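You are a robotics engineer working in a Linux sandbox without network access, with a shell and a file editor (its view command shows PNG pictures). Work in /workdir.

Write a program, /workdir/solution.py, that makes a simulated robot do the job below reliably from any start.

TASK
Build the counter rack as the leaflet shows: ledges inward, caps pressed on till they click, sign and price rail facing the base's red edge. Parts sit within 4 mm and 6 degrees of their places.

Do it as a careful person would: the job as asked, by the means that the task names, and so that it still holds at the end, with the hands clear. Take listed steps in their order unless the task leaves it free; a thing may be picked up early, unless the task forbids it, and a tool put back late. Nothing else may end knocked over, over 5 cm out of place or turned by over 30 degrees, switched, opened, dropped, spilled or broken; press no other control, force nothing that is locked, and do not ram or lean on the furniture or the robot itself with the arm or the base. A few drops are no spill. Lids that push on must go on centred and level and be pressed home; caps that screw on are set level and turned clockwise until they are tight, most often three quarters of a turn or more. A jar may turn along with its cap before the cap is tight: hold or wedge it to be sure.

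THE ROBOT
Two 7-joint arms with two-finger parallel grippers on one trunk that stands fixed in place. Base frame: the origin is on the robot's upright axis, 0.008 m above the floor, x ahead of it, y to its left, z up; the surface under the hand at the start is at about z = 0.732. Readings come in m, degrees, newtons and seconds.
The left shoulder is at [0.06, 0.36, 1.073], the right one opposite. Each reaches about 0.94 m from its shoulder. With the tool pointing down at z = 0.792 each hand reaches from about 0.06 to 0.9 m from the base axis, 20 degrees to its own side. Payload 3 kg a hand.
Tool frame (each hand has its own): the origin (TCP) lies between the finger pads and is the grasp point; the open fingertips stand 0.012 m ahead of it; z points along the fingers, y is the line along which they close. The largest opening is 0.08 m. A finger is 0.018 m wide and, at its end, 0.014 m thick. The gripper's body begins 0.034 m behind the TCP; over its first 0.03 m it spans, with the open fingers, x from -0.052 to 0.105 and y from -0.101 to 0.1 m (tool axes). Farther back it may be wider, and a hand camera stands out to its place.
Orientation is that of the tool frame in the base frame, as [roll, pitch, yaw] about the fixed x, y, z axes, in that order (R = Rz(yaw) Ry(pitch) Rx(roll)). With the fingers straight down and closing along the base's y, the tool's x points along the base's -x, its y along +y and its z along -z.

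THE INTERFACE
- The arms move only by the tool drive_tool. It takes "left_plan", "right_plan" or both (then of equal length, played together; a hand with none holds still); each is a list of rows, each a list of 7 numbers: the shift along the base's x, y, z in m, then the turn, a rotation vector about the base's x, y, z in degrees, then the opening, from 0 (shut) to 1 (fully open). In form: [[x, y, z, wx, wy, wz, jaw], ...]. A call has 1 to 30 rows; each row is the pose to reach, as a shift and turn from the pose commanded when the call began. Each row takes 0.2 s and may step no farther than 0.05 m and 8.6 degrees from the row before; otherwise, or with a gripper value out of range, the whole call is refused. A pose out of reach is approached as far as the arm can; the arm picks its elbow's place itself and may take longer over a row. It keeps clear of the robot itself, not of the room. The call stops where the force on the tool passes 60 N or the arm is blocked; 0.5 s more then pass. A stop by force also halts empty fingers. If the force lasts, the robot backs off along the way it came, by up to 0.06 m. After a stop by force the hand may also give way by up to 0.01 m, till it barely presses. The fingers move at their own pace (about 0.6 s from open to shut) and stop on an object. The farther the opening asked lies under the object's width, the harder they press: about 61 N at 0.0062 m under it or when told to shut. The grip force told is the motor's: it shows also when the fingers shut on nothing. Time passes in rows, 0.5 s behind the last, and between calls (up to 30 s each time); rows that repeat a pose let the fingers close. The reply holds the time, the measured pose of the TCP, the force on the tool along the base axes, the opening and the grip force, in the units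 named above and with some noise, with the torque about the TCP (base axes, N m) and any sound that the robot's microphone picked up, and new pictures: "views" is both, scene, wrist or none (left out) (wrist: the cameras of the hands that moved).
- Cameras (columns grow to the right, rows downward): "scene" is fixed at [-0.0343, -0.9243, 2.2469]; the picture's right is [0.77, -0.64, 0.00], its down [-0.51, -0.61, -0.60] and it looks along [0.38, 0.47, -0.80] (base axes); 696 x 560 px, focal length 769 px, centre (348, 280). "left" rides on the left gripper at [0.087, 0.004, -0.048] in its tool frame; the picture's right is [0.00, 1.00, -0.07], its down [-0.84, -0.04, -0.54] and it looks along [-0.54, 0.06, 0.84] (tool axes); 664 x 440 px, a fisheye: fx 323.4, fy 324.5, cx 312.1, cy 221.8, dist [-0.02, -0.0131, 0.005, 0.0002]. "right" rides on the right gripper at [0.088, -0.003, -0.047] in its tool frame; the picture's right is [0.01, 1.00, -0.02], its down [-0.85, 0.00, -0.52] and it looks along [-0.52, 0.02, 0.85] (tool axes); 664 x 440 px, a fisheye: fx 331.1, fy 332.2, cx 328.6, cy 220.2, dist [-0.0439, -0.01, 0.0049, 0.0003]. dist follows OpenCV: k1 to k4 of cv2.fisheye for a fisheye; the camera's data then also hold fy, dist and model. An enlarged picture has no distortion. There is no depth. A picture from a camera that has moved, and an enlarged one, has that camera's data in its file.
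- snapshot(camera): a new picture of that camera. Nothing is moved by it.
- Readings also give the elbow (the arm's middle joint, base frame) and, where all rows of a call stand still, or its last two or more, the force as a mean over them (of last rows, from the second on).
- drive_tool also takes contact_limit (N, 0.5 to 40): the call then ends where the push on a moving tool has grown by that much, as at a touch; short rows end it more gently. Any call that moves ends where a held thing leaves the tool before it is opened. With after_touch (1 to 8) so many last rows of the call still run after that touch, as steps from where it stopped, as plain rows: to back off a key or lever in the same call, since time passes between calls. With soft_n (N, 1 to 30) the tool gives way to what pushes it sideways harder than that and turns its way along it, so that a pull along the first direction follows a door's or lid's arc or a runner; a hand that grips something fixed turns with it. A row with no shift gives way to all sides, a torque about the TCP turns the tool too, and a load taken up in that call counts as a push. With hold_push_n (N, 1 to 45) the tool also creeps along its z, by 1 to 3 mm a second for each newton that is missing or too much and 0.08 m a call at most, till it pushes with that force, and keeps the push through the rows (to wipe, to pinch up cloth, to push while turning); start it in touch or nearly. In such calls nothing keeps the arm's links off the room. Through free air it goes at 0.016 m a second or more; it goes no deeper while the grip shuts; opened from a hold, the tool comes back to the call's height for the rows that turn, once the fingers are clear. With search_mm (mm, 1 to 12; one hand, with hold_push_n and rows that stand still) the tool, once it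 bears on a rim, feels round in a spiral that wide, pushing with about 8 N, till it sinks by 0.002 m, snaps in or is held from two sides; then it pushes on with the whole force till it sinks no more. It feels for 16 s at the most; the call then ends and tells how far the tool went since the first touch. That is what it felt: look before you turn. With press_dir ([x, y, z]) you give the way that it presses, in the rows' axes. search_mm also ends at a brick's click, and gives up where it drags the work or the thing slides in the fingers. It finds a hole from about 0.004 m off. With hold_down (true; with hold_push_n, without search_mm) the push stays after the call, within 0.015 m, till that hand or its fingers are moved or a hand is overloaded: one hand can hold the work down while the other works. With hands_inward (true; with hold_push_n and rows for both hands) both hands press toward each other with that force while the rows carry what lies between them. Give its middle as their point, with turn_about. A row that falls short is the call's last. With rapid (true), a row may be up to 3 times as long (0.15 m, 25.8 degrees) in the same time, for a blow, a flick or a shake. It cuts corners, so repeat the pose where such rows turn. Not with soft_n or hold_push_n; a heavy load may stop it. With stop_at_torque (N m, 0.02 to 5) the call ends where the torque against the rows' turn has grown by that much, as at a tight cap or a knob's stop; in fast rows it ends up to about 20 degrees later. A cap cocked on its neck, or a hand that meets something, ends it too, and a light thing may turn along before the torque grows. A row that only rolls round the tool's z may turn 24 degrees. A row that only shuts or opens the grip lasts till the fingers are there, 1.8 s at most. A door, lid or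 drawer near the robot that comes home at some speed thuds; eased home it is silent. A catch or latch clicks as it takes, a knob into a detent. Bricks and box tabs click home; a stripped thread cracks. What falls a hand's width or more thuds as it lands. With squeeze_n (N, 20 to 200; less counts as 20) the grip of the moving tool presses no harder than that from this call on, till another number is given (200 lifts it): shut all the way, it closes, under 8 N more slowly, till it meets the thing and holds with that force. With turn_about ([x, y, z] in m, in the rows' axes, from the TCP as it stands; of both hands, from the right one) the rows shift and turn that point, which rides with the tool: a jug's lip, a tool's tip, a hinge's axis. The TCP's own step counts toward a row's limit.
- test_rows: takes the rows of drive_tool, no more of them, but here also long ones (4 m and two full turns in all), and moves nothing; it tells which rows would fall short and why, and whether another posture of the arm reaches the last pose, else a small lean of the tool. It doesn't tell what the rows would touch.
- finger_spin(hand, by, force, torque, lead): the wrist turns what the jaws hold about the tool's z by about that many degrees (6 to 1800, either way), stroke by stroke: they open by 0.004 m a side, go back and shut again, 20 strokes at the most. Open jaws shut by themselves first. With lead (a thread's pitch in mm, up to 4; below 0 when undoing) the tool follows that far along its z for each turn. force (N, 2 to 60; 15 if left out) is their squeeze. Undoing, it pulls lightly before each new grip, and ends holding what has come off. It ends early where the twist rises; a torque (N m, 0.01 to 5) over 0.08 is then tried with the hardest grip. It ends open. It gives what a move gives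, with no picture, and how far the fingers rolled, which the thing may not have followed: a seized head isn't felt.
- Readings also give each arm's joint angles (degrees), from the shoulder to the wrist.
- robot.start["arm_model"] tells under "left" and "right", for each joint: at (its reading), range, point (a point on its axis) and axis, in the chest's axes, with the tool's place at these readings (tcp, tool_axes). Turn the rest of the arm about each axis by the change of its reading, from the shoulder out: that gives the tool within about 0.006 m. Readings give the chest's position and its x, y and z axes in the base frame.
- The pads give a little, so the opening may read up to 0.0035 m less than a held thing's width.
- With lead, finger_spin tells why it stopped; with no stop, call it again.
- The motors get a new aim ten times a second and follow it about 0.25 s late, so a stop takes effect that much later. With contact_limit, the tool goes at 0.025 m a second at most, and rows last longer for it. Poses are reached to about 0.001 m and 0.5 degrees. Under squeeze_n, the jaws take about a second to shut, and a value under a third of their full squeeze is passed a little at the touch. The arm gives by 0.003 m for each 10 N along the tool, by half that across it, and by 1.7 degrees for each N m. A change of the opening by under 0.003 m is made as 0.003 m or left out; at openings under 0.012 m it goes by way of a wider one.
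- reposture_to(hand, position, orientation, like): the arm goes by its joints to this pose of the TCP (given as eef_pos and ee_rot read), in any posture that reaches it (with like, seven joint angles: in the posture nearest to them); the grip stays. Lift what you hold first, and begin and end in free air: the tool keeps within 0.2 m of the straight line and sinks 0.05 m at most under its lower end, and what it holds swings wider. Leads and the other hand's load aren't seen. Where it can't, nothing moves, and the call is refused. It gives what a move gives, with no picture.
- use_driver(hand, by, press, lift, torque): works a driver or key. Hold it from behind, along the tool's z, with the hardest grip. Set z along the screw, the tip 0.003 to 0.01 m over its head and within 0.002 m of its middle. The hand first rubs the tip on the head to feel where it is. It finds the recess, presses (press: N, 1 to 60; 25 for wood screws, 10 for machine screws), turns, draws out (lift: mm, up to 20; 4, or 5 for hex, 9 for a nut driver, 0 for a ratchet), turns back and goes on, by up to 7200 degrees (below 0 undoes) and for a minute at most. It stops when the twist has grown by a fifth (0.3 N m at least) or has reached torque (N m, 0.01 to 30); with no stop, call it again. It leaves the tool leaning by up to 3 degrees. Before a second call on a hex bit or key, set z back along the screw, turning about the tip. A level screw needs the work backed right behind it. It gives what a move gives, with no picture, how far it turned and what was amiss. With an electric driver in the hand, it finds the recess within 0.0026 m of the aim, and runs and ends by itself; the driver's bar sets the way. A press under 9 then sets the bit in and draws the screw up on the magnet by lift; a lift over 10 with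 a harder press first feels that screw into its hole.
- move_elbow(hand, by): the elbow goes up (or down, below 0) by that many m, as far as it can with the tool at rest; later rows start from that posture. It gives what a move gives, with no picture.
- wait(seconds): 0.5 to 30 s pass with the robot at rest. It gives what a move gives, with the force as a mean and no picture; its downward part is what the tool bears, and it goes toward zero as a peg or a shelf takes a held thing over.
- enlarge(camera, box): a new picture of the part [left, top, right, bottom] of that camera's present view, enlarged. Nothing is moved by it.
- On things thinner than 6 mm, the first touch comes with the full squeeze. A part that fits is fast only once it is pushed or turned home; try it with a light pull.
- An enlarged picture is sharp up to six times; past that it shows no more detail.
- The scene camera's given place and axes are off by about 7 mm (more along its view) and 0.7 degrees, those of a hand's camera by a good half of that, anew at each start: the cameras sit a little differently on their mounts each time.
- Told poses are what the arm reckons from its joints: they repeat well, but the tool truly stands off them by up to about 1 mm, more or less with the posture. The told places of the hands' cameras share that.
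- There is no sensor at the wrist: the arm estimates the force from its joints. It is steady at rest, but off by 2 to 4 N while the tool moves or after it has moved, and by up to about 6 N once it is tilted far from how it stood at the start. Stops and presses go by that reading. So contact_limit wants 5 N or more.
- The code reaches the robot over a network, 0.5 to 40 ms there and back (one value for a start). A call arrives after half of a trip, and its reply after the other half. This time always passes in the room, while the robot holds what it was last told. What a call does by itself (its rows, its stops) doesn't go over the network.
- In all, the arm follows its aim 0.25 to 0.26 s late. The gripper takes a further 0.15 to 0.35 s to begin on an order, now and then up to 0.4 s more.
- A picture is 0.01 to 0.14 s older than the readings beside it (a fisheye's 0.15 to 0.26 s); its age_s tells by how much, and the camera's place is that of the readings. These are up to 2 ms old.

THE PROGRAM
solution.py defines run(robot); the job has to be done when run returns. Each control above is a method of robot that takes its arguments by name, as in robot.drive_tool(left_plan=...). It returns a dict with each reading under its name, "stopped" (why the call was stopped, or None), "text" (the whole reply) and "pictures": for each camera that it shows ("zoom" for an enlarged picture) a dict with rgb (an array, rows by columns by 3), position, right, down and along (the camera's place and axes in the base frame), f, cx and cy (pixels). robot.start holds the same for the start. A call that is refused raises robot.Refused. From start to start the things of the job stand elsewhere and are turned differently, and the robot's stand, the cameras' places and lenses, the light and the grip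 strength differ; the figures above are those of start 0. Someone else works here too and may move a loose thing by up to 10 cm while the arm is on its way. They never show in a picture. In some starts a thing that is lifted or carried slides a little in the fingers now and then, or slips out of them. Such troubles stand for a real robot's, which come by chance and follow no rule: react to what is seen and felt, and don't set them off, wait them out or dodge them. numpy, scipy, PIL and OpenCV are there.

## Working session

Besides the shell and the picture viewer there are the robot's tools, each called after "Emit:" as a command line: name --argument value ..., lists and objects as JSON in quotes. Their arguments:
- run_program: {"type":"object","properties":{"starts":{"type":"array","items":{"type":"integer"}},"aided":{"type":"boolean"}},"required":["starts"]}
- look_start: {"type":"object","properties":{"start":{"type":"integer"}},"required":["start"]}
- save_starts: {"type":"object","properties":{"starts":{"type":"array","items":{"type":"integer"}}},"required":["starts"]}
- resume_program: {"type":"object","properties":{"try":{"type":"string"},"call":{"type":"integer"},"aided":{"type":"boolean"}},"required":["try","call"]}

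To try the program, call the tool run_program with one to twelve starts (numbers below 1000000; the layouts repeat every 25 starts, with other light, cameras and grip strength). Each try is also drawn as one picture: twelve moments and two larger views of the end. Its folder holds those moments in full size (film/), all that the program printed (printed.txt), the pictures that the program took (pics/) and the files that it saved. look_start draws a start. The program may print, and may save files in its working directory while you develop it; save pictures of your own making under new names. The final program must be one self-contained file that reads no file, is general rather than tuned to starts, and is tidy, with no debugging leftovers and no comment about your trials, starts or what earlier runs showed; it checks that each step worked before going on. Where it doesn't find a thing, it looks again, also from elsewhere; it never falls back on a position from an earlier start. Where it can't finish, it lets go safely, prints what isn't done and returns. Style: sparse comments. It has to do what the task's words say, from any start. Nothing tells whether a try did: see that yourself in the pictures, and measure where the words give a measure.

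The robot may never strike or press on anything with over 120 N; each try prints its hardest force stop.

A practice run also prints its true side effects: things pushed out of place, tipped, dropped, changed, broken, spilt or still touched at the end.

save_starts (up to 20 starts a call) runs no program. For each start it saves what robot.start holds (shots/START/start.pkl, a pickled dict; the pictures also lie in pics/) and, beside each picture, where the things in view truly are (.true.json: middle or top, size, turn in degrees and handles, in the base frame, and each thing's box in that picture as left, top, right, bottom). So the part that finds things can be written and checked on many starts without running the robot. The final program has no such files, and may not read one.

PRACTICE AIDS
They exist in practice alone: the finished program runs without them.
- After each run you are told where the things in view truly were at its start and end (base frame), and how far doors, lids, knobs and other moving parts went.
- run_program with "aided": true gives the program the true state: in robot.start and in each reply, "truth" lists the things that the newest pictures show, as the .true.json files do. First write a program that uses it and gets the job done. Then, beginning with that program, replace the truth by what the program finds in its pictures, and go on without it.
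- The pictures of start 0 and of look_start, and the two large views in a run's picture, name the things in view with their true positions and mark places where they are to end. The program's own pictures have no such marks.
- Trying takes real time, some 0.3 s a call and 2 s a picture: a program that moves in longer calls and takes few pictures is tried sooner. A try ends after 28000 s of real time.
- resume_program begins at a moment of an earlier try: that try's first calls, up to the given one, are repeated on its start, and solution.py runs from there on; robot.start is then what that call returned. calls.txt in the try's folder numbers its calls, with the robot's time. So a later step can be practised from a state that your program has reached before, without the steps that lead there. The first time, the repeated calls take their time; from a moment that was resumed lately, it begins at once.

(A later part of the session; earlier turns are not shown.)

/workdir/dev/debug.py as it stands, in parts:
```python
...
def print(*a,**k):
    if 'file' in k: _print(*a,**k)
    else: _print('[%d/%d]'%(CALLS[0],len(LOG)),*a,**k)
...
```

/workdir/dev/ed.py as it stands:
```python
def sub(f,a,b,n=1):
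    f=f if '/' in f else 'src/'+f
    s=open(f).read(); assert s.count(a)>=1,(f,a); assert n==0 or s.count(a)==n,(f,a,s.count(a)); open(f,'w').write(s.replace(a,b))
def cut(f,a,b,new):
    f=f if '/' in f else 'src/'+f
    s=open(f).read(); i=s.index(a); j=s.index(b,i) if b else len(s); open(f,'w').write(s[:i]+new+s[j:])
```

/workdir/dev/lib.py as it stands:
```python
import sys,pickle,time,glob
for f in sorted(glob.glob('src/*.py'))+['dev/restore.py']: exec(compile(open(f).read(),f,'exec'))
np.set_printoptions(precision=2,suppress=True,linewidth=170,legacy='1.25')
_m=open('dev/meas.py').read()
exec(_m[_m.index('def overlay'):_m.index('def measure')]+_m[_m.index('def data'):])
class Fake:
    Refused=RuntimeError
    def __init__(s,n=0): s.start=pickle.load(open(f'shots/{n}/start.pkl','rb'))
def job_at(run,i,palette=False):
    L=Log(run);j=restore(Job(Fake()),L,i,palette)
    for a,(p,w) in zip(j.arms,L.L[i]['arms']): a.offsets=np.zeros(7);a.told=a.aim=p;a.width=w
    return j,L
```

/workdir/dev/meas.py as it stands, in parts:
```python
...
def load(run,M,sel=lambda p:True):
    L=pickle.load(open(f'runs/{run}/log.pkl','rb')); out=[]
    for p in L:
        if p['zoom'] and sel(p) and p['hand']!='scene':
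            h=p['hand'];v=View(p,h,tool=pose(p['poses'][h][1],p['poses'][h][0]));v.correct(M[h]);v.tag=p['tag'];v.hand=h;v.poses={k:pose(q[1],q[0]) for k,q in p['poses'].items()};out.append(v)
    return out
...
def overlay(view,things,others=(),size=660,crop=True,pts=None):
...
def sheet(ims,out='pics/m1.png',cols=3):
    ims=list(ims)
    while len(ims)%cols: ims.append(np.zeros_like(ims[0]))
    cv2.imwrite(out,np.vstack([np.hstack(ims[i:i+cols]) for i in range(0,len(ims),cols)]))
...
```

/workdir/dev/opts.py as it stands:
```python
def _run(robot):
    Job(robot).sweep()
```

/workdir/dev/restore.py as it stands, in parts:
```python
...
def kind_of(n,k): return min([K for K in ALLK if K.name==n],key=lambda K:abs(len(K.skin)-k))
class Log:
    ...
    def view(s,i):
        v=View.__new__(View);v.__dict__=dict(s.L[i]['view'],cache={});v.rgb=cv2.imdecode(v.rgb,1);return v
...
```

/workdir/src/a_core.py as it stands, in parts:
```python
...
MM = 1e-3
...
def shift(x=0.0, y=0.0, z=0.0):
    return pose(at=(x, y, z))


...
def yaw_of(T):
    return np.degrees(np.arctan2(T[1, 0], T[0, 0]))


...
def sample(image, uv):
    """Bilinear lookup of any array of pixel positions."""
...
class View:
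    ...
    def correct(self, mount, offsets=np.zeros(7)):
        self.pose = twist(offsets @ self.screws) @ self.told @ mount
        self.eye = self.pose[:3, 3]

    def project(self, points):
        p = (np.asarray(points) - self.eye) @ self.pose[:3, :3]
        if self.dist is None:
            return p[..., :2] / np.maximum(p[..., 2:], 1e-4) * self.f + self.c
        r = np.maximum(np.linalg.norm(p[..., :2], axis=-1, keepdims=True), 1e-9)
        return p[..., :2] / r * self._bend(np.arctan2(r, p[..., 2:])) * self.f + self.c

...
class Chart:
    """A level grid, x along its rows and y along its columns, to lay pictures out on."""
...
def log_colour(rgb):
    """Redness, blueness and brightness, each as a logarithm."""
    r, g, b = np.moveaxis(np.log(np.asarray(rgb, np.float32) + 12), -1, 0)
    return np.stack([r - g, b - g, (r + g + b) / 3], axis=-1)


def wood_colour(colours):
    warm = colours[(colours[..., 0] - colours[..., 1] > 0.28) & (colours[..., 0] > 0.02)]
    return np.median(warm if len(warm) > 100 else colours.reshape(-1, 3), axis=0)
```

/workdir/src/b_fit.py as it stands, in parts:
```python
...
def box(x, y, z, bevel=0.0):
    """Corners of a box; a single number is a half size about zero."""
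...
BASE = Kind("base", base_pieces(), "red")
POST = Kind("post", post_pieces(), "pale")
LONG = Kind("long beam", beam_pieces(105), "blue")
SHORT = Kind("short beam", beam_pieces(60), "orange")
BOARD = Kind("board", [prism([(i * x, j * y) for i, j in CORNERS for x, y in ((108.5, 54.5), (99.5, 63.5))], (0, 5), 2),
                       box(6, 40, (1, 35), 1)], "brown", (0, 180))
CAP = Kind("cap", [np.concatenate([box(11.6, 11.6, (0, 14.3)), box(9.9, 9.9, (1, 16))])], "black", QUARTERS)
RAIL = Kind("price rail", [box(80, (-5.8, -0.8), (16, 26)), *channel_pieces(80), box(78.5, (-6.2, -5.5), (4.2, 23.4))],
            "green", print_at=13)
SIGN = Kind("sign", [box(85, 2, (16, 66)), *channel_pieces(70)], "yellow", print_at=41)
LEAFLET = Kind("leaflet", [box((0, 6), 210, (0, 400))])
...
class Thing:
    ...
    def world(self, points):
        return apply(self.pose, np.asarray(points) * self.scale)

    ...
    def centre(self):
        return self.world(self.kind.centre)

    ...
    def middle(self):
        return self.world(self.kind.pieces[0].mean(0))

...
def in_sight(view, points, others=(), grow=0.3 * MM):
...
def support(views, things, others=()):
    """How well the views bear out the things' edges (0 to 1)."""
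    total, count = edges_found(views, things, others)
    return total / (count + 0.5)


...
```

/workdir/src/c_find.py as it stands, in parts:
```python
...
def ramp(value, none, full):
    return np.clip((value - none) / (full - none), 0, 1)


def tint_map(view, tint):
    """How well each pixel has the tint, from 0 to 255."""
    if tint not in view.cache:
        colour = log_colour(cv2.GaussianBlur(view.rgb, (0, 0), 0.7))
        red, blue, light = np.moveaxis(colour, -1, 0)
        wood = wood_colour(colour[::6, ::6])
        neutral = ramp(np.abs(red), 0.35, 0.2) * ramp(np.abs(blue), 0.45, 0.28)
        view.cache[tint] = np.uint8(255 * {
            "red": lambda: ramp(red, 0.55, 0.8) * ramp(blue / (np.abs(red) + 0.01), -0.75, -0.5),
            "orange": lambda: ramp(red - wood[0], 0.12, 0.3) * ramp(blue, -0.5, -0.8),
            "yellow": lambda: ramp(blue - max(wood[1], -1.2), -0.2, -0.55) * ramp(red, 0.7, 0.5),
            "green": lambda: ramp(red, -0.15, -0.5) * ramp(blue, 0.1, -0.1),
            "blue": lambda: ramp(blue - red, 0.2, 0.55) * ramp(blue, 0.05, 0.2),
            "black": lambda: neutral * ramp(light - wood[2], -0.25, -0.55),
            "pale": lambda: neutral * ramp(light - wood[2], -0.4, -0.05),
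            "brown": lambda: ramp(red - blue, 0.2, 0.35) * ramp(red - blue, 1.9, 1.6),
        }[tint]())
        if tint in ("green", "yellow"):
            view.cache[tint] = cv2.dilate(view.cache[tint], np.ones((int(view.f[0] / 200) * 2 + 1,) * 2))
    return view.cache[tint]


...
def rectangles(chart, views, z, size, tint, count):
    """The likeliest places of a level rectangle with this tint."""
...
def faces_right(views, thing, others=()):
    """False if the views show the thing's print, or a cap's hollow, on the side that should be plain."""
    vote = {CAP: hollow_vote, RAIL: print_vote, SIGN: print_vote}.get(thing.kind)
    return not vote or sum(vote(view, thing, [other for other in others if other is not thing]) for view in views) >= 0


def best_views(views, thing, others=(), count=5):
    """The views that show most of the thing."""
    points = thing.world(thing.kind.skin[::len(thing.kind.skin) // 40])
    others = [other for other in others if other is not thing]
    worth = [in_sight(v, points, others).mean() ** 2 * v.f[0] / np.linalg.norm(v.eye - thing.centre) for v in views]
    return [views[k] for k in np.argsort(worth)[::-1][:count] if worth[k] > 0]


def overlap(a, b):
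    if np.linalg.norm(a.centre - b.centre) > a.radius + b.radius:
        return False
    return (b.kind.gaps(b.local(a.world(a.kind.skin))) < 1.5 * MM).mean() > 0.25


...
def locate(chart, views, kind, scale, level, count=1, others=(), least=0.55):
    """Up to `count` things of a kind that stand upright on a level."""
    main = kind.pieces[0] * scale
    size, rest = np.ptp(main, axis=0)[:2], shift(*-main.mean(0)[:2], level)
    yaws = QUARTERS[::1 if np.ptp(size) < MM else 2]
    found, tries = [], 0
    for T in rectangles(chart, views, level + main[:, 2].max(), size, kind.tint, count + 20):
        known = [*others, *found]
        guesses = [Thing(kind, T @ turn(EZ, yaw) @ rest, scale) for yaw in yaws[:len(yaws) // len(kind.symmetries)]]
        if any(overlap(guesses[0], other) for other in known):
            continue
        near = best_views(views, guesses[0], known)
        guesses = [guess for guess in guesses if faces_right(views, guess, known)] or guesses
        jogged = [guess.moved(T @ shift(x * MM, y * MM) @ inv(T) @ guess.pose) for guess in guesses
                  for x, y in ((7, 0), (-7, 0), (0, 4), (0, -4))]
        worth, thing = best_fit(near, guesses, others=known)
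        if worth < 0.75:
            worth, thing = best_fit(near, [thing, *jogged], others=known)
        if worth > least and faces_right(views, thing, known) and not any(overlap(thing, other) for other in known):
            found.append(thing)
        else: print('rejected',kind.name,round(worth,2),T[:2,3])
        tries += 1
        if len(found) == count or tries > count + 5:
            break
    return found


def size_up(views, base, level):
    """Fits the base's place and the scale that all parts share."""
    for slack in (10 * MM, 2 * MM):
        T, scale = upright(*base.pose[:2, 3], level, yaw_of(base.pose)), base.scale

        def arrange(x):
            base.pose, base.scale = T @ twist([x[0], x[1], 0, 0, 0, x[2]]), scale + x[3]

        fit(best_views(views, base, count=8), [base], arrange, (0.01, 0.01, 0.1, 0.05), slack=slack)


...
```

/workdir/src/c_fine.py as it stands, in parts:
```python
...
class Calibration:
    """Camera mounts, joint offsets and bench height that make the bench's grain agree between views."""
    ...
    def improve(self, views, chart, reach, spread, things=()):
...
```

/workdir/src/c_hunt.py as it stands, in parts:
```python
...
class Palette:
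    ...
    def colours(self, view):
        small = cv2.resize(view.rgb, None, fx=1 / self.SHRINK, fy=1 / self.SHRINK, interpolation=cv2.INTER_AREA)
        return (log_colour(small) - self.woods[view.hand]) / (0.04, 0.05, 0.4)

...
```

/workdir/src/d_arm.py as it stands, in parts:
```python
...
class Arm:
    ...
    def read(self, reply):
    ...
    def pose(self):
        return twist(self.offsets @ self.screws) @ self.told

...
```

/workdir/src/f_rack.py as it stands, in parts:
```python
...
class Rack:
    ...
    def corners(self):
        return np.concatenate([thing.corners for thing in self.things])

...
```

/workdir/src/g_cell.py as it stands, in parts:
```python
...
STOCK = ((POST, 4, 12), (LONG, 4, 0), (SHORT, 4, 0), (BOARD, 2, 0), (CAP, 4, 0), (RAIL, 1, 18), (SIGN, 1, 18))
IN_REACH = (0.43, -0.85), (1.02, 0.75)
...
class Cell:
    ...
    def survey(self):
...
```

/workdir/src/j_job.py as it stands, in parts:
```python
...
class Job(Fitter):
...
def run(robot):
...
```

```bash
cd /workdir && export OMP_NUM_THREADS=1 && : > dev/opts.py && cat > dev/surv.py <<'E'
# python3 dev/surv.py run... : offline survey on logged sweeps, compared with truth
exec(open('dev/lib.py').read())
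import io,os
NAMES={'shelf board':BOARD,'yellow header sign':SIGN,'green price rail':RAIL,'counter rack base':BASE,'long beam':LONG,'short beam':SHORT,'rack post':POST}
def sweep_of(L):
    n=next((i for i,e in enumerate(L.L) if 'sweep' not in e['by'] or (i and e['view']['hand']=='left' and L.L[i-1]['view']['hand']=='right')),len(L.L))
    V=[L.view(i) for i in range(n)]
    for v in V: v.correct(np.eye(4))
    return V
def truth_of(L):
    T=[]
    for c,ts in sorted(L.truth.items()):
        if c>80: break
        for t in (ts['things'] if isinstance(ts,dict) else ts):
            if t['name'] in NAMES and not any(t['name']==u['name'] and np.allclose(t['centre'],u['centre'],atol=.004) for u in T): T.append(t)
    return T
def offline(run):
    L=Log(run);V=sweep_of(L);j=Job(Fake());j.sweep=lambda:V;j.inspect=lambda p,*a:best_views(V,next(t for t in j.loose if t.kind is POST),count=3)
    t0=time.process_time();out=io.StringIO()
    try:
        with contextlib.redirect_stdout(out): j.survey()
        err=''
    except Trouble as e: err=str(e)
    miss=[]
    for t in truth_of(L):
        d=min([np.linalg.norm((u.corners.min(0)+u.corners.max(0))[:2]/2-t['centre'][:2]) for u in j.things if u.kind is NAMES[t['name']]],default=1)
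        if d>.007: miss.append((t['name'],round(d*1e3)))
    print(run,'%.0fs'%(time.process_time()-t0),err,'scale %.3f'%j.scale,'lost',[t.kind.name for t in j.lost],'miss',miss if not err else len(miss),'leaflet',[t.pose[:2,3].round(2) for t in j.things if t.kind is LEAFLET],'bench',j.bench.sides[:,2].round(3),'rej',out.getvalue().count('rejected'),flush=True)
    if not err and not j.lost and not miss: pickle.dump(dict(poses=[v.pose for v in V],level=j.bench.level,things=[(t.kind.name,t.pose,t.scale,len(t.kind.skin)) for t in j.things]),open(f'data/surv_{run}.pkl','wb'))
    return j,V,L
def cached(run):
    D=pickle.load(open(f'data/surv_{run}.pkl','rb'));V=sweep_of(Log(run))
    for v,T in zip(V,D['poses']): v.pose,v.eye=T,T[:3,3]
    return V,[Thing(kind_of(n,k),T,c) for n,T,c,k in D['things']],D['level']
if __name__=='__main__' and 'surv' in sys.argv[0]:
    for r in sys.argv[1:]: offline(r)
E
python3 -c "
import pickle;D=pickle.load(open('runs/026_start110/log.pkl','rb'));print(len(D['truth']),str(D['truth'][0])[:300])"
(python3 dev/surv.py 026_110 026_111 026_132 026_129 026_157 > /tmp/s1 2>&1 & python3 dev/surv.py 026_176 026_152 026_156 026_133 026_134 > /tmp/s2 2>&1; wait); cat /tmp/s1 /tmp/s2
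```

```text
72 (1, [{'name': 'shelf board', 'centre': [0.735, 0.407, 0.754], 'size': [0.21, 0.123, 0.034], 'yaw': -20.0, 'tilt': 0, 'foot_top_z': [0.737, 0.771]}, {'name': 'yellow header sign', 'centre': [0.942, 0.259, 0.786], 'size': [0.164, 0.011, 0.064], 'yaw': -122.0, 'tilt': 0, 'foot_top_z': [0.754, 0.818]}, 
026_110 23s  scale 0.966 lost ['short beam'] miss [('short beam', 93), ('short beam', 59), ('short beam', 66)] leaflet [array([ 0.96, -0.09])] bench [-0.53  0.69  0.66] rej 0
026_111 23s  scale 1.012 lost [] miss [] leaflet [array([ 0.93, -0.16])] bench [-0.5   0.73  0.77] rej 0
026_132 21s  scale 0.965 lost [] miss [] leaflet [array([ 0.99, -0.03])] bench [-0.53  0.69  0.66] rej 0
026_129 20s no price rail is in sight scale 1.012 lost [] miss 2 leaflet [array([0.91, 0.08])] bench [0] rej 5
026_157 22s  scale 0.965 lost ['short beam'] miss [('short beam', 50)] leaflet [array([ 0.99, -0.03])] bench [-0.53  0.69  0.66] rej 0
026_176 22s  scale 0.978 lost [] miss [] leaflet [array([0.95, 0.  ])] bench [-0.52  0.67  0.69] rej 0
026_152 23s  scale 0.961 lost [] miss [] leaflet [array([0.99, 0.07])] bench [-0.52  0.68  0.67] rej 1
026_156 22s  scale 0.984 lost [] miss [] leaflet [array([0.95, 0.16])] bench [-0.52  0.66  0.69] rej 0
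026_133 22s  scale 0.941 lost [] miss [] leaflet [array([ 0.94, -0.02])] bench [-0.53  0.78  0.68] rej 0
026_134 23s  scale 1.020 lost [] miss [] leaflet [array([ 0.96, -0.11])] bench [-0.53  0.69  0.66] rej 0
```

```bash
cd /workdir && export OMP_NUM_THREADS=1 && (python3 dev/surv.py 017_0 017_10 017_2 017_3 017_5 017_6 017_9 > /tmp/s1 2>&1 & python3 dev/surv.py 018_26 018_27 018_29 018_32 018_36 014_4 > /tmp/s2 2>&1; wait); cat /tmp/s1 /tmp/s2 | cut -c1-150
cat > /tmp/a.py <<'E'
exec(open('dev/surv.py').read())
for run,like in (('026_110','017_10'),('026_129','018_29'),('026_157','026_132'),('018_33','026_133')):
    D=pickle.load(open(f'data/surv_{like}.pkl','rb'));T=[Thing(kind_of(n,k),P,c) for n,P,c,k in D['things']]
    V=sweep_of(Log(run));c=Calibration(.74);c.improve(V,Chart(*IN_REACH,1.4*MM),24,1.5*MM);c.improve(V,Chart(*IN_REACH,.8*MM),5,.2*MM,[t for t in T if t.kind in (BASE,BOARD)])
    print(run,c.level,D['level'],[round(support(best_views(V,t,T),[t],T),2) for t in T if t.kind.tint])
    pickle.dump(dict(D,poses=[v.pose for v in V],level=c.level),open(f'data/surv_{run}.pkl','wb'))
E
python3 /tmp/a.py
```

```text
017_0 21s  scale 1.002 lost [] miss [] leaflet [array([ 0.93, -0.  ])] bench [-0.52  0.67  0.82] rej 0
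017_10 22s  scale 0.965 lost [] miss [] leaflet [array([ 0.96, -0.09])] bench [-0.53  0.69  0.66] rej 0
017_2 22s  scale 0.961 lost [] miss [] leaflet [array([0.98, 0.07])] bench [-0.52  0.68  0.67] rej 0
017_3 22s  scale 0.982 lost [] miss [] leaflet [array([1.  , 0.06])] bench [-0.53  0.66  0.69] rej 1
017_5 28s  scale 1.017 lost [] miss [] leaflet [array([0.95, 0.18])] bench [-0.53  0.67  0.68] rej 0
017_6 24s  scale 0.984 lost [] miss [] leaflet [array([0.95, 0.15])] bench [-0.52  0.66  0.69] rej 0
017_9 23s  scale 1.020 lost [] miss [] leaflet [array([ 0.96, -0.11])] bench [-0.53  0.69  0.66] rej 0
018_26 21s  scale 0.979 lost [] miss [] leaflet [array([0.95, 0.  ])] bench [-0.52  0.67  0.69] rej 0
018_27 29s  scale 0.960 lost [] miss [] leaflet [array([0.98, 0.07])] bench [-0.52  0.68  0.67] rej 0
018_29 29s  scale 1.012 lost [] miss [] leaflet [array([0.91, 0.07])] bench [-0.53  0.67  0.69] rej 0
018_32 22s  scale 0.965 lost [] miss [] leaflet [array([ 0.99, -0.03])] bench [-0.53  0.69  0.66] rej 2
018_36 24s  scale 1.011 lost [] miss [] leaflet [array([ 0.94, -0.16])] bench [-0.52  0.78  0.69] rej 1
014_4 24s  scale 1.011 lost [] miss [('long beam', 79), ('long beam', 97), ('long beam', 97)] leaflet [array([0.91, 0.08])] bench [-0.53  0.67  0.69] 
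026_110 0.7370351738477914 0.7367009121378818 [0.89, 0.9, 0.92, 0.91, 0.88, 0.93, 0.98, 0.93, 0.79, 0.87, 0.93, 0.87, 0.88, 0.81, 0.85, 0.98, 0.98, 0.98, 0.98, 0.83, 0.9]
026_129 0.7370290750083516 0.7362981523646815 [0.83, 0.77, 0.74, 0.79, 0.73, 0.91, 0.88, 0.81, 0.88, 0.72, 0.74, 0.78, 0.9, 0.82, 0.89, 0.92, 0.94, 0.96, 0.96, 0.84, 0.87]
026_157 0.7434610852256356 0.7437409024531003 [0.9, 0.85, 0.91, 0.86, 0.89, 0.98, 0.98, 0.95, 0.97, 0.92, 0.93, 0.9, 0.94, 0.75, 0.81, 0.98, 0.98, 0.97, 0.98, 0.8, 0.88]
018_33 0.7385657233932035 0.7389918629726072 [0.91, 0.84, 0.89, 0.91, 0.83, 0.92, 0.92, 0.93, 0.97, 0.92, 0.97, 0.96, 0.95, 0.89, 0.9, 0.98, 0.98, 0.39, 0.97, 0.93, 0.73]
```

```bash
cd /workdir && export OMP_NUM_THREADS=1 && cat > /tmp/a.py <<'E'
exec(open('dev/surv.py').read())
runs=sorted(f[10:-4] for f in glob.glob('data/surv_*.pkl'));R={}
for run in runs:
    V,T,level=cached(run);S=defaultdict(list)
    for v in V:
        c=log_colour(cv2.GaussianBlur(v.rgb,(0,0),.7));w=wood_colour(c[::6,::6]);S[v.hand,'wood'].append([[*w,*w]])
        for t in T:
            if not t.kind.tint: continue
            m=t.kind.pieces[0];lo,hi=m.min(0),m.max(0);mid=(lo+hi)/2;h=np.maximum((hi-lo)/2-3*MM,0)
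            P=t.world([(mid[0]+a*h[0],mid[1]+b*h[1],hi[2]) for a in np.linspace(-1,1,7) for b in np.linspace(-1,1,7)])
            sets=[(t.kind.tint,P)]+([('plate',t.world([(a*.05,b*.09,.012) for a in np.linspace(-1,1,5) for b in np.linspace(-1,1,5)]))] if t.kind is BASE else [])
            for n,P in sets:
                ok=in_sight(v,P,[o for o in T if o is not t])
                if ok.any(): x=sample(c,v.project(P[ok]));S[v.hand,n].append(np.hstack([x,np.tile(w,(len(x),1))]))
    R[run]={k:np.concatenate(x) for k,x in S.items()}
pickle.dump(R,open('data/colours.pkl','wb'))
E
python3 /tmp/a.py; cat > /tmp/b.py <<'E'
import pickle,numpy as np,cv2
R=pickle.load(open('data/colours.pkl','rb'))
col=dict(wood=(120,120,120),red=(0,0,255),orange=(0,140,255),yellow=(0,200,200),green=(0,160,0),blue=(255,0,0),black=(0,0,0),pale=(255,0,255),brown=(30,70,120),plate=(200,160,0))
im=np.full((800,1600,3),255,np.uint8)
for p,rel in enumerate((0,1)):
    f=lambda r,b:(int(400+800*p+r*200),int(330-b*190+110*p))
    for k in np.arange(-2,2.1,.5):
        cv2.line(im,f(k,-2.4),f(k,2),(225,)*3);cv2.line(im,f(-2,k),f(2,k),(225,)*3);cv2.putText(im,'%.1f'%k,f(k,-1.8),0,.4,(0,0,0));cv2.putText(im,'%.1f'%k,f(-1.9,k),0,.4,(0,0,0))
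    for run,S in R.items():
        for (h,n),x in S.items():
            m=np.median(x[:,:3]-rel*x[:,3:],0);cv2.circle(im,f(m[0],m[1]),3,col[n],-1)
cv2.imwrite('pics/m1.png',im)
for n in ('black','pale','plate','brown','yellow','orange'): print(n,np.percentile([np.median(x[:,2]-x[:,5]) for S in R.values() for (h,k),x in S.items() if k==n],(0,10,50,90,100)).round(2))
E
python3 /tmp/b.py
```

```text
black [-0.93 -0.77 -0.62 -0.47 -0.26]
pale [-0.01 -0.    0.15  0.32  0.43]
plate [-0.5  -0.37 -0.22 -0.04  0.09]
brown [-0.25 -0.12 -0.03  0.14  0.23]
yellow [-0.09 -0.02  0.09  0.23  0.47]
orange [-0.4  -0.26 -0.12  0.04  0.2 ]
```

View /workdir/pics/m1.png

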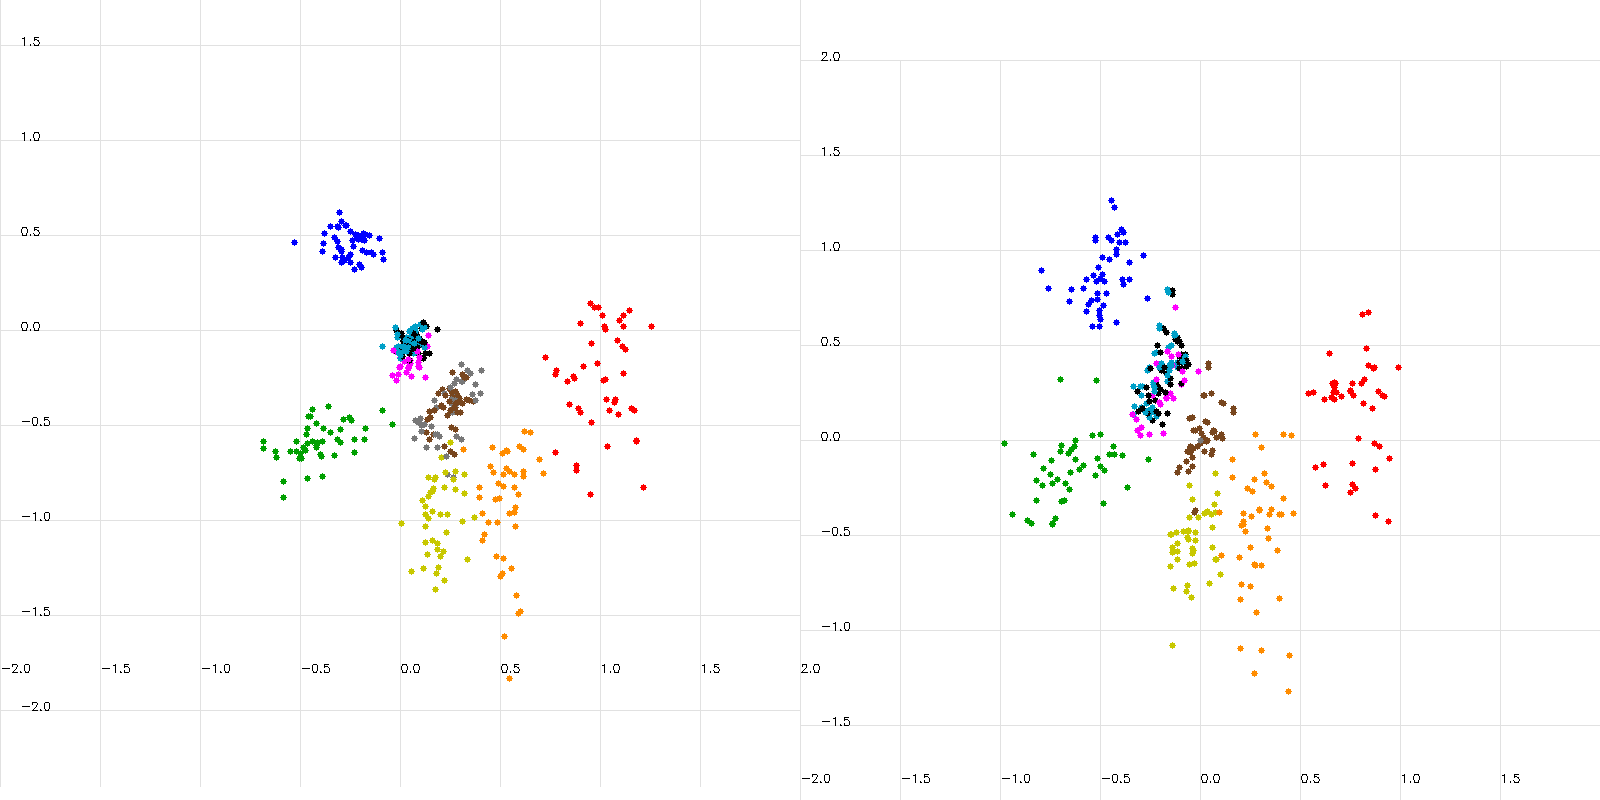

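```bash
cd /workdir && export OMP_NUM_THREADS=1 && cp -r src data/src_bak3 && cat > /tmp/e.py <<'E'
exec(open('dev/ed.py').read())
f='src/c_find.py'
cut(f,'        wood = wood_colour(colour[::6, ::6])\n        neutral','            "brown"','''        redder, bluer, lighter = np.moveaxis(colour - wood_colour(colour[::6, ::6]), -1, 0)
        neutral = ramp(np.abs(red), 0.35, 0.2) * ramp(np.abs(blue), 0.45, 0.28)
        view.cache[tint] = np.uint8(255 * {
            "red": lambda: ramp(red, 0.45, 0.7) * ramp(redder, 0.25, 0.5),
            "orange": lambda: ramp(redder - 0.4 * bluer, 0.1, 0.27) * ramp(redder, -0.03, 0.1),
            "yellow": lambda: ramp(bluer, -0.12, -0.4) * ramp(redder, 0.4, 0.2),
            "green": lambda: ramp(red, 0, -0.3) * ramp(blue, 0.1, -0.1),
            "blue": lambda: ramp(blue - red, 0.15, 0.45) * ramp(blue, 0.05, 0.2),
            "black": lambda: neutral * ramp(lighter, -0.15, -0.45),
            "pale": lambda: neutral * ramp(lighter, -0.4, -0.05),
''')
E
cat dev/ed.py; python3 /tmp/e.py; sed -n 8,30p src/c_find.py
cat > /tmp/a.py <<'E'
exec(open('dev/surv.py').read())
for run in sys.argv[1:]:
    V,T,level=cached(run);chart=Chart(*IN_REACH,2*MM);s=T[0].scale;line=run
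    for kind,count,h in ((BASE,1,0),*STOCK):
        main=kind.pieces[0]*s;size=np.ptp(main,axis=0)[:2]
        own=[t for t in T if t.kind is kind];before=T[:T.index(own[0])]
        R=rectangles(chart,V,level+h*MM*s+main[:,2].max(),size,kind.tint,count+20);txt=''
        for P in R:
            g=Thing(kind,P@shift(*-main.mean(0)[:2],level+h*MM*s),s)
            if any(overlap(g,o) for o in before): continue
            d=min(np.linalg.norm(t.middle[:2]-P[:2,3]) for t in own)
            txt+='X' if d<.004 else 'x' if d<.012 else '.'
        line+=' '+kind.tint[:3]+':'+txt[:count+4].ljust(count+4)
    print(line,flush=True)
E
R=$(ls data/surv_* | sed 's/.*surv_//;s/.pkl//'); echo $R | xargs -n 14 -P 2 python3 /tmp/a.py
```

```text
def sub(f,a,b,n=1):
    f=f if '/' in f else 'src/'+f
    s=open(f).read(); assert s.count(a)>=1,(f,a); assert n==0 or s.count(a)==n,(f,a,s.count(a)); open(f,'w').write(s.replace(a,b))
def cut(f,a,b,new):
    f=f if '/' in f else 'src/'+f
    s=open(f).read(); i=s.index(a); j=s.index(b,i) if b else len(s); open(f,'w').write(s[:i]+new+s[j:])

def tint_map(view, tint):
    """How well each pixel has the tint, from 0 to 255."""
    if tint not in view.cache:
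        colour = log_colour(cv2.GaussianBlur(view.rgb, (0, 0), 0.7))
        red, blue, light = np.moveaxis(colour, -1, 0)
        redder, bluer, lighter = np.moveaxis(colour - wood_colour(colour[::6, ::6]), -1, 0)
        neutral = ramp(np.abs(red), 0.35, 0.2) * ramp(np.abs(blue), 0.45, 0.28)
        view.cache[tint] = np.uint8(255 * {
            "red": lambda: ramp(red, 0.45, 0.7) * ramp(redder, 0.25, 0.5),
            "orange": lambda: ramp(redder - 0.4 * bluer, 0.1, 0.27) * ramp(redder, -0.03, 0.1),
            "yellow": lambda: ramp(bluer, -0.12, -0.4) * ramp(redder, 0.4, 0.2),
            "green": lambda: ramp(red, 0, -0.3) * ramp(blue, 0.1, -0.1),
            "blue": lambda: ramp(blue - red, 0.15, 0.45) * ramp(blue, 0.05, 0.2),
            "black": lambda: neutral * ramp(lighter, -0.15, -0.45),
            "pale": lambda: neutral * ramp(lighter, -0.4, -0.05),
            "brown": lambda: ramp(red - blue, 0.2, 0.35) * ramp(red - blue, 1.9, 1.6),
        }[tint]())
        if tint in ("green", "yellow"):
            view.cache[tint] = cv2.dilate(view.cache[tint], np.ones((int(view.f[0] / 200) * 2 + 1,) * 2))
    return view.cache[tint]


026_111 red:X.... pal:XXX.X... blu:XXXXxxx. ora:XXXX...x bro:xX.... bla:XXXx.... gre:Xx... yel:Xx...
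017_0 red:X...x pal:XXXX.... blu:XXXXx.xx ora:XXXXxxx. bro:XX.... bla:XXXX.... gre:X.... yel:Xx...
026_129 red:X.... pal:XXXX.... blu:XXXX.x.x ora:XXXX..x. bro:XX.... bla:XXXX.... gre:X.... yel:Xx...
017_10 red:X.... pal:XXXX.... blu:XXXX...x ora:XXXx.... bro:XX.... bla:XXXX.... gre:X.... yel:Xx...
026_132 red:X.    pal:XXXX.... blu:XxXX..x. ora:XXXx..xx bro:XX.... bla:XXXX.... gre:X.... yel:Xx...
017_2 red:X.... pal:XXXX.... blu:XXXX..x. ora:XXXXxxxx bro:XX.... bla:XXXX.... gre:X.... yel:Xx...
026_133 red:X.... pal:XXXX.... blu:XXXXx.xx ora:XXXX.... bro:XX.... bla:XXX.x... gre:X.x.. yel:Xx...
017_3 red:X.... pal:XXXX.... blu:XXXx.... ora:XXXX.xxx bro:XX.... bla:XXXX.... gre:X.... yel:Xx...
026_134 red:X.... pal:XXXX.... blu:XXXXxxx. ora:XXXx.xxx bro:XX.... bla:XXXX.... gre:X.x.. yel:Xx...
017_5 red:X.... pal:XXXX.... blu:XXXX.... ora:XXXX.... bro:XX.... bla:XXXX.... gre:Xx... yel:Xx...
026_152 red:X...x pal:XXXX.... blu:XXXX..xx ora:XXXXxxxx bro:XX.... bla:XXXX.... gre:Xx..x yel:Xx...
017_6 red:X.    pal:XXXX.... blu:XXXX.x.. ora:XXXXxxx. bro:XX.... bla:XXXX.... gre:X.... yel:Xx...
026_156 red:X.... pal:XXXX.... blu:XXXXx.x. ora:XXXXxxx. bro:XX.... bla:XXXX.... gre:X.... yel:Xx...
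017_9 red:X.... pal:XXXX.... blu:XXXXxxx. ora:XXXX.... bro:XX.... bla:XXXX.... gre:X.x.. yel:Xx...
026_157 red:X..   pal:XXXX.... blu:XXXx.x.. ora:XXXX.x.. bro:XX.... bla:XXXX.... gre:X.... yel:Xx...
018_26 red:X.x.. pal:XXXX.... blu:XXXXx.x. ora:XXXXxxxx bro:XX.... bla:XXXX.... gre:Xx... yel:X.x..
026_176 red:X.... pal:XXXX.... blu:XXXx...x ora:XXXXxxx. bro:XX.... bla:XXXX.... gre:Xx..x yel:X....
018_27 red:X.... pal:XXXX.... blu:XXXXx.xx ora:XXXX...x bro:XX.... bla:XXXX.... gre:Xx... yel:Xx...
018_29 red:X.... pal:XXXX.... blu:XXXX.x.. ora:XXXX..x. bro:XX.... bla:XXXX.... gre:X.... yel:Xx...
018_32 red:X.... pal:XXXX.... blu:XXXX.... ora:XXXX.x.. bro:XX.... bla:XXXX.... gre:X.... yel:Xx...
018_33 red:X.... pal:XXXX.... blu:XXXX..x. ora:XXXX.x.x bro:XX.... bla:XXX..... gre:X.... yel:Xx...
018_36 red:X.    pal:XXXX.... blu:XXXXxxx. ora:XXXXxx.. bro:Xx.... bla:XXXx.... gre:X.x.. yel:Xx...
026_110 red:X.... pal:XXXX.... blu:XXXx...x ora:XXXX.... bro:XX.... bla:XXXX.... gre:X.... yel:Xx...
```

```bash
cd /workdir && export OMP_NUM_THREADS=1 && cat > /tmp/a.py <<'E'
exec(open('dev/surv.py').read())
ims=[]
for run in ('026_133','018_33'):
    V,T,level=cached(run);C=[t for t in T if t.kind is CAP]
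    print([(t.centre[:2],round(yaw_of(t.pose)),round(support(best_views(V,t,T),[t],T),2)) for t in C])
    t=C[2]
    for v in best_views(V,t,T,3): ims.append(overlay(v,[t],T,330,pts=t.centre+box(.03,.03,0.)))
sheet(ims)
E
python3 /tmp/a.py
```

```text
[(array([ 0.71, -0.36]), 172, 0.97), (array([ 0.67, -0.34]), 98, 0.98), (array([ 0.53, -0.72]), 87, 0.65), (array([ 0.67, -0.28]), 167, 0.98)]
[(array([ 0.71, -0.36]), 172, 0.98), (array([ 0.67, -0.34]), 98, 0.98), (array([ 0.53, -0.72]), 87, 0.39), (array([ 0.67, -0.28]), 167, 0.97)]
```

View /workdir/pics/m1.png

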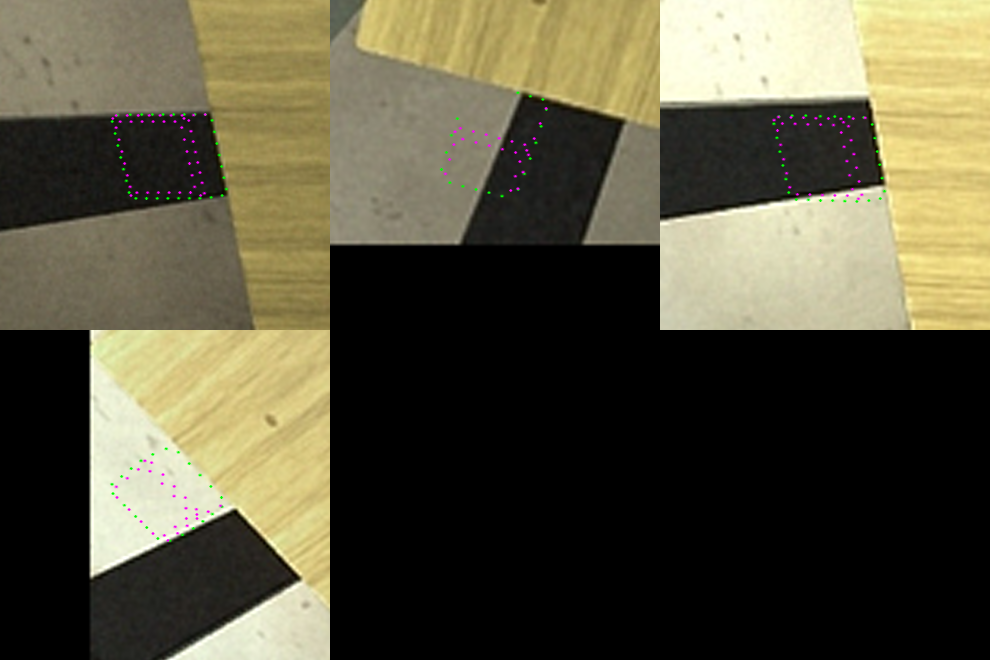

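```bash
cd /workdir && export OMP_NUM_THREADS=1 && cat > /tmp/e.py <<'E'
exec(open('dev/ed.py').read())
f='src/c_find.py'
sub(f,'    found, tries = [], 0\n','    found, doubtful, tries = [], [], 0\n')
cut(f,'        if worth > least and faces_right','def size_up','''        if worth > least and faces_right(views, thing, known) and not any(overlap(thing, other) for other in known):
            if worth > 1.4 * least:
                found.append(thing)
            else:
                doubtful.append((worth, thing))
        else: print('rejected',kind.name,round(worth,2),T[:2,3])
        print('   located',kind.name,round(worth,2))
        tries += 1
        if len(found) == count or tries > count + 5:
            break
    for _, thing in sorted(doubtful, key=first, reverse=True):
        if len(found) < count and not any(overlap(thing, other) for other in found):
            found.append(thing)
    return found


''')
sub('dev/surv.py',"'rej',out.getvalue().count('rejected')","' '.join(l.split()[1][:2]+l.split()[-1][1:] for l in out.getvalue().split('\\n') if 'located' in l and float(l.split()[-1])<.8)")
sub('dev/surv.py',"'leaflet',[t.pose[:2,3].round(2) for t in j.things if t.kind is LEAFLET],","")
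E
python3 /tmp/e.py; R=$(ls data/surv_* | sed 's/.*surv_//;s/.pkl//'); echo $R > data/surveys.txt; echo $R | xargs -n 12 -P 2 python3 dev/surv.py
```

```text
017_0 22s  scale 1.002 lost [] miss [] bench [-0.52  0.67  0.82] ba.57 po.78 si.77
018_36 29s  scale 1.011 lost [] miss [] bench [-0.52  0.67  0.69] ba.57 bo.7 bo.66 bo.43 bo.41 bo.35 bo.37 bo.44 bo.33 po.73 po.23 po.57 po.31 po.26 po.33 po.41 bo.71 bo.75 bo.45 bo.51 bo.34 bo.37 bo.38 bo.44 ca.73 ca.47 si.78
026_110 23s  scale 0.966 lost [] miss [] bench [-0.53  0.69  0.66] ba.62 po.79
017_10 30s  scale 0.965 lost [] miss [('long beam', 7), ('short beam', 67)] bench [-0.53  0.69  0.66] ba.61 bo.76 bo.71 bo.38 bo.4 bo.47 bo.28 bo.36 bo.44 po.77 po.32 po.33 po.38 po.32 po.33 po.45 lo.79 sh.77 sh.7 sh.67 sh.59 sh.78 bo.75 bo.78 bo.4 bo.41 bo.48 bo.33 bo.4 bo.35
017_2 22s  scale 0.961 lost [] miss [] bench [-0.52  0.68  0.67] ba.61 bo.78 bo.77
026_111 30s  scale 1.012 lost [] miss [('rack post', 62)] bench [-0.52  0.67  0.69] ba.63 bo.75 bo.44 bo.44 bo.5 bo.4 bo.54 bo.41 po.74 po.67 po.56 po.46 po.68 po.5 po.0 po.48 ca.63
017_3 26s  scale 0.982 lost [] miss [] bench [-0.53  0.66  0.69] bo.75 bo.78 bo.53 bo.37 bo.51 bo.53 bo.34 bo.41 po.78 po.75 po.39 po.49 po.18 po.45 po.4 po.29
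026_129 26s no price rail is in sight scale 1.012 lost [] miss 2 bench [0] ba.55 bo.72 bo.73 bo.34 bo.32 bo.31 bo.42 bo.34 bo.57 po.78 po.76 po.66 po.66 po.39 po.41 po.46 po.45 po.28 po.35 sh.77 pr.4 pr.53 pr.49 pr.36 pr.42 pr.39
017_5 29s  scale 1.017 lost [] miss [] bench [-0.53  0.67  0.68] ba.57 bo.76 bo.78 bo.57 bo.54 bo.4 bo.61 bo.52 bo.45 po.77
026_132 26s  scale 0.965 lost [] miss [] bench [-0.53  0.69  0.66] ba.56 po.78 po.75 po.49 po.46 po.42 po.46 po.38 po.4
017_6 24s  scale 0.984 lost [] miss [] bench [-0.52  0.66  0.69] ba.77 bo.76 bo.75 bo.46 bo.48 bo.32 bo.32 bo.46 bo.46 bo.78 bo.79 pr.79
026_133 25s  scale 0.941 lost [] miss [] bench [-0.53  0.67  0.68] ba.55 po.71 po.73 po.42 po.61 po.43 po.58 po.44 po.41
017_9 22s  scale 1.020 lost [] miss [] bench [-0.53  0.69  0.66] ba.55 po.77
026_134 26s  scale 1.020 lost [] miss [] bench [-0.53  0.69  0.66] ba.48 bo.68 bo.68 bo.25 bo.46 bo.51 bo.2 bo.24 bo.46 bo.72 bo.73 bo.26 bo.38 bo.2 bo.23 bo.4 bo.52
018_26 23s  scale 0.979 lost [] miss [] bench [-0.52  0.67  0.69] bo.79
026_152 28s  scale 0.961 lost [] miss [] bench [-0.52  0.68  0.67] ba.6 bo.78 bo.74 bo.58 bo.45 bo.5 bo.54 bo.42 bo.34 po.79 po.77 po.45 po.4 po.46 po.4 po.12 po.34
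018_27 31s  scale 0.960 lost [] miss [] bench [-0.52  0.68  0.67] ba.58 bo.73 bo.74 bo.46 bo.55 bo.39 bo.51 bo.53 bo.39 bo.74 bo.76 bo.52 bo.46 bo.38 bo.55 bo.51 bo.4
026_156 25s  scale 0.984 lost [] miss [] bench [-0.52  0.66  0.69] bo.76 bo.72 bo.2 bo.45 bo.45 bo.25 bo.74 bo.41 po.79 bo.75 bo.26 bo.45 bo.47 bo.33 bo.73 bo.36 pr.78
018_29 31s  scale 1.012 lost [] miss [] bench [-0.53  0.67  0.69] ba.56 bo.72 bo.78 bo.47 bo.49 bo.34 bo.34 bo.5 bo.48
026_157 25s  scale 0.965 lost [] miss [('long beam', 9)] bench [-0.53  0.69  0.66] ba.64 bo.75 bo.48 bo.54 bo.35 bo.35 bo.38 bo.44 po.78 bo.77
018_32 24s  scale 0.965 lost [] miss [] bench [-0.53  0.69  0.66] ba.6 po.77
026_176 23s  scale 0.978 lost [] miss [] bench [-0.52  0.67  0.69] bo.79 bo.75 bo.57 bo.44 bo.55 bo.49 bo.51 bo.41 po.79 bo.79 bo.79
018_33 28s  scale 0.941 lost [] miss [('short beam', 80), ('short beam', 131), ('rack post', 55)] bench [-0.53  0.67  0.68] ba.57 po.77 po.79 po.62 po.5 po.78 sh.65 sh.78 sh.53 sh.64 sh.48 sh.69 sh.66
```

```bash
cd /workdir && export OMP_NUM_THREADS=1 && cat > /tmp/a.py <<'E'
exec(open('dev/surv.py').read())
ims=[]
for run,kind in (('018_33',SHORT),('017_10',SHORT),('026_157',LONG)):
    j,V,L=offline(run);T=j.things
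    own=[t for t in T if t.kind is kind]
    print([(t.centre[:2],round(yaw_of(t.pose)),round(support(best_views(V,t,T),[t],T),2)) for t in own])
    print([(t['centre'][:2],t['yaw']) for t in truth_of(L) if NAMES[t['name']] is kind])
    for v in (V[14],V[18]): ims.append(overlay(v,own,T,500,pts=np.vstack([t.corners for t in own])))
sheet(ims,cols=2)
E
python3 /tmp/a.py | cut -c1-260
```

```text
018_33 28s  scale 0.941 lost [] miss [('short beam', 80), ('short beam', 131), ('rack post', 55)] bench [-0.53  0.67  0.68] ba.57 po.77 po.79 po.62 po.5 po.78 sh.65 sh.78 sh.53 sh.64 sh.48 sh.69 sh.66
[(array([ 0.75, -0.19]), 0, 0.97), (array([ 0.77, -0.25]), 2, 0.94), (array([0.91, 0.23]), -89, 0.0), (array([0.7 , 0.08]), -91, 0.69)]
[([0.747, -0.185], 0.0), ([0.773, -0.245], 1.0), ([0.76, -0.324], -12.0), ([0.888, -0.309], 1.0)]
017_10 29s  scale 0.965 lost [] miss [('long beam', 7), ('short beam', 67)] bench [-0.53  0.69  0.66] ba.61 bo.76 bo.71 bo.38 bo.4 bo.47 bo.28 bo.36 bo.44 po.77 po.32 po.33 po.38 po.32 po.33 po.45 lo.79 sh.77 sh.7 sh.67 sh.59 sh.78 bo.75 bo.78 bo.4 bo.41 bo.48
[(array([ 0.81, -0.2 ]), 2, 0.91), (array([ 0.8 , -0.23]), 2, 0.94), (array([ 0.78, -0.29]), 15, 0.91), (array([0.98, 0.27]), -122, 0.21)]
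[([0.805, -0.194], 2.0), ([0.797, -0.226], 2.0), ([0.779, -0.281], 15.0), ([0.837, -0.318], 5.0)]
026_157 23s  scale 0.965 lost [] miss [('long beam', 9)] bench [-0.53  0.69  0.66] ba.64 bo.75 bo.48 bo.54 bo.35 bo.35 bo.38 bo.44 po.78 bo.77
[(array([ 0.56, -0.05]), -91, 0.98), (array([ 0.57, -0.28]), -92, 0.97), (array([ 0.64, -0.31]), -80, 0.95), (array([0.61, 0.01]), -92, 0.82)]
[([0.614, 0.006], -92.0), ([0.568, -0.047], -91.0), ([0.643, -0.311], -80.0), ([0.579, -0.281], -92.0)]
```

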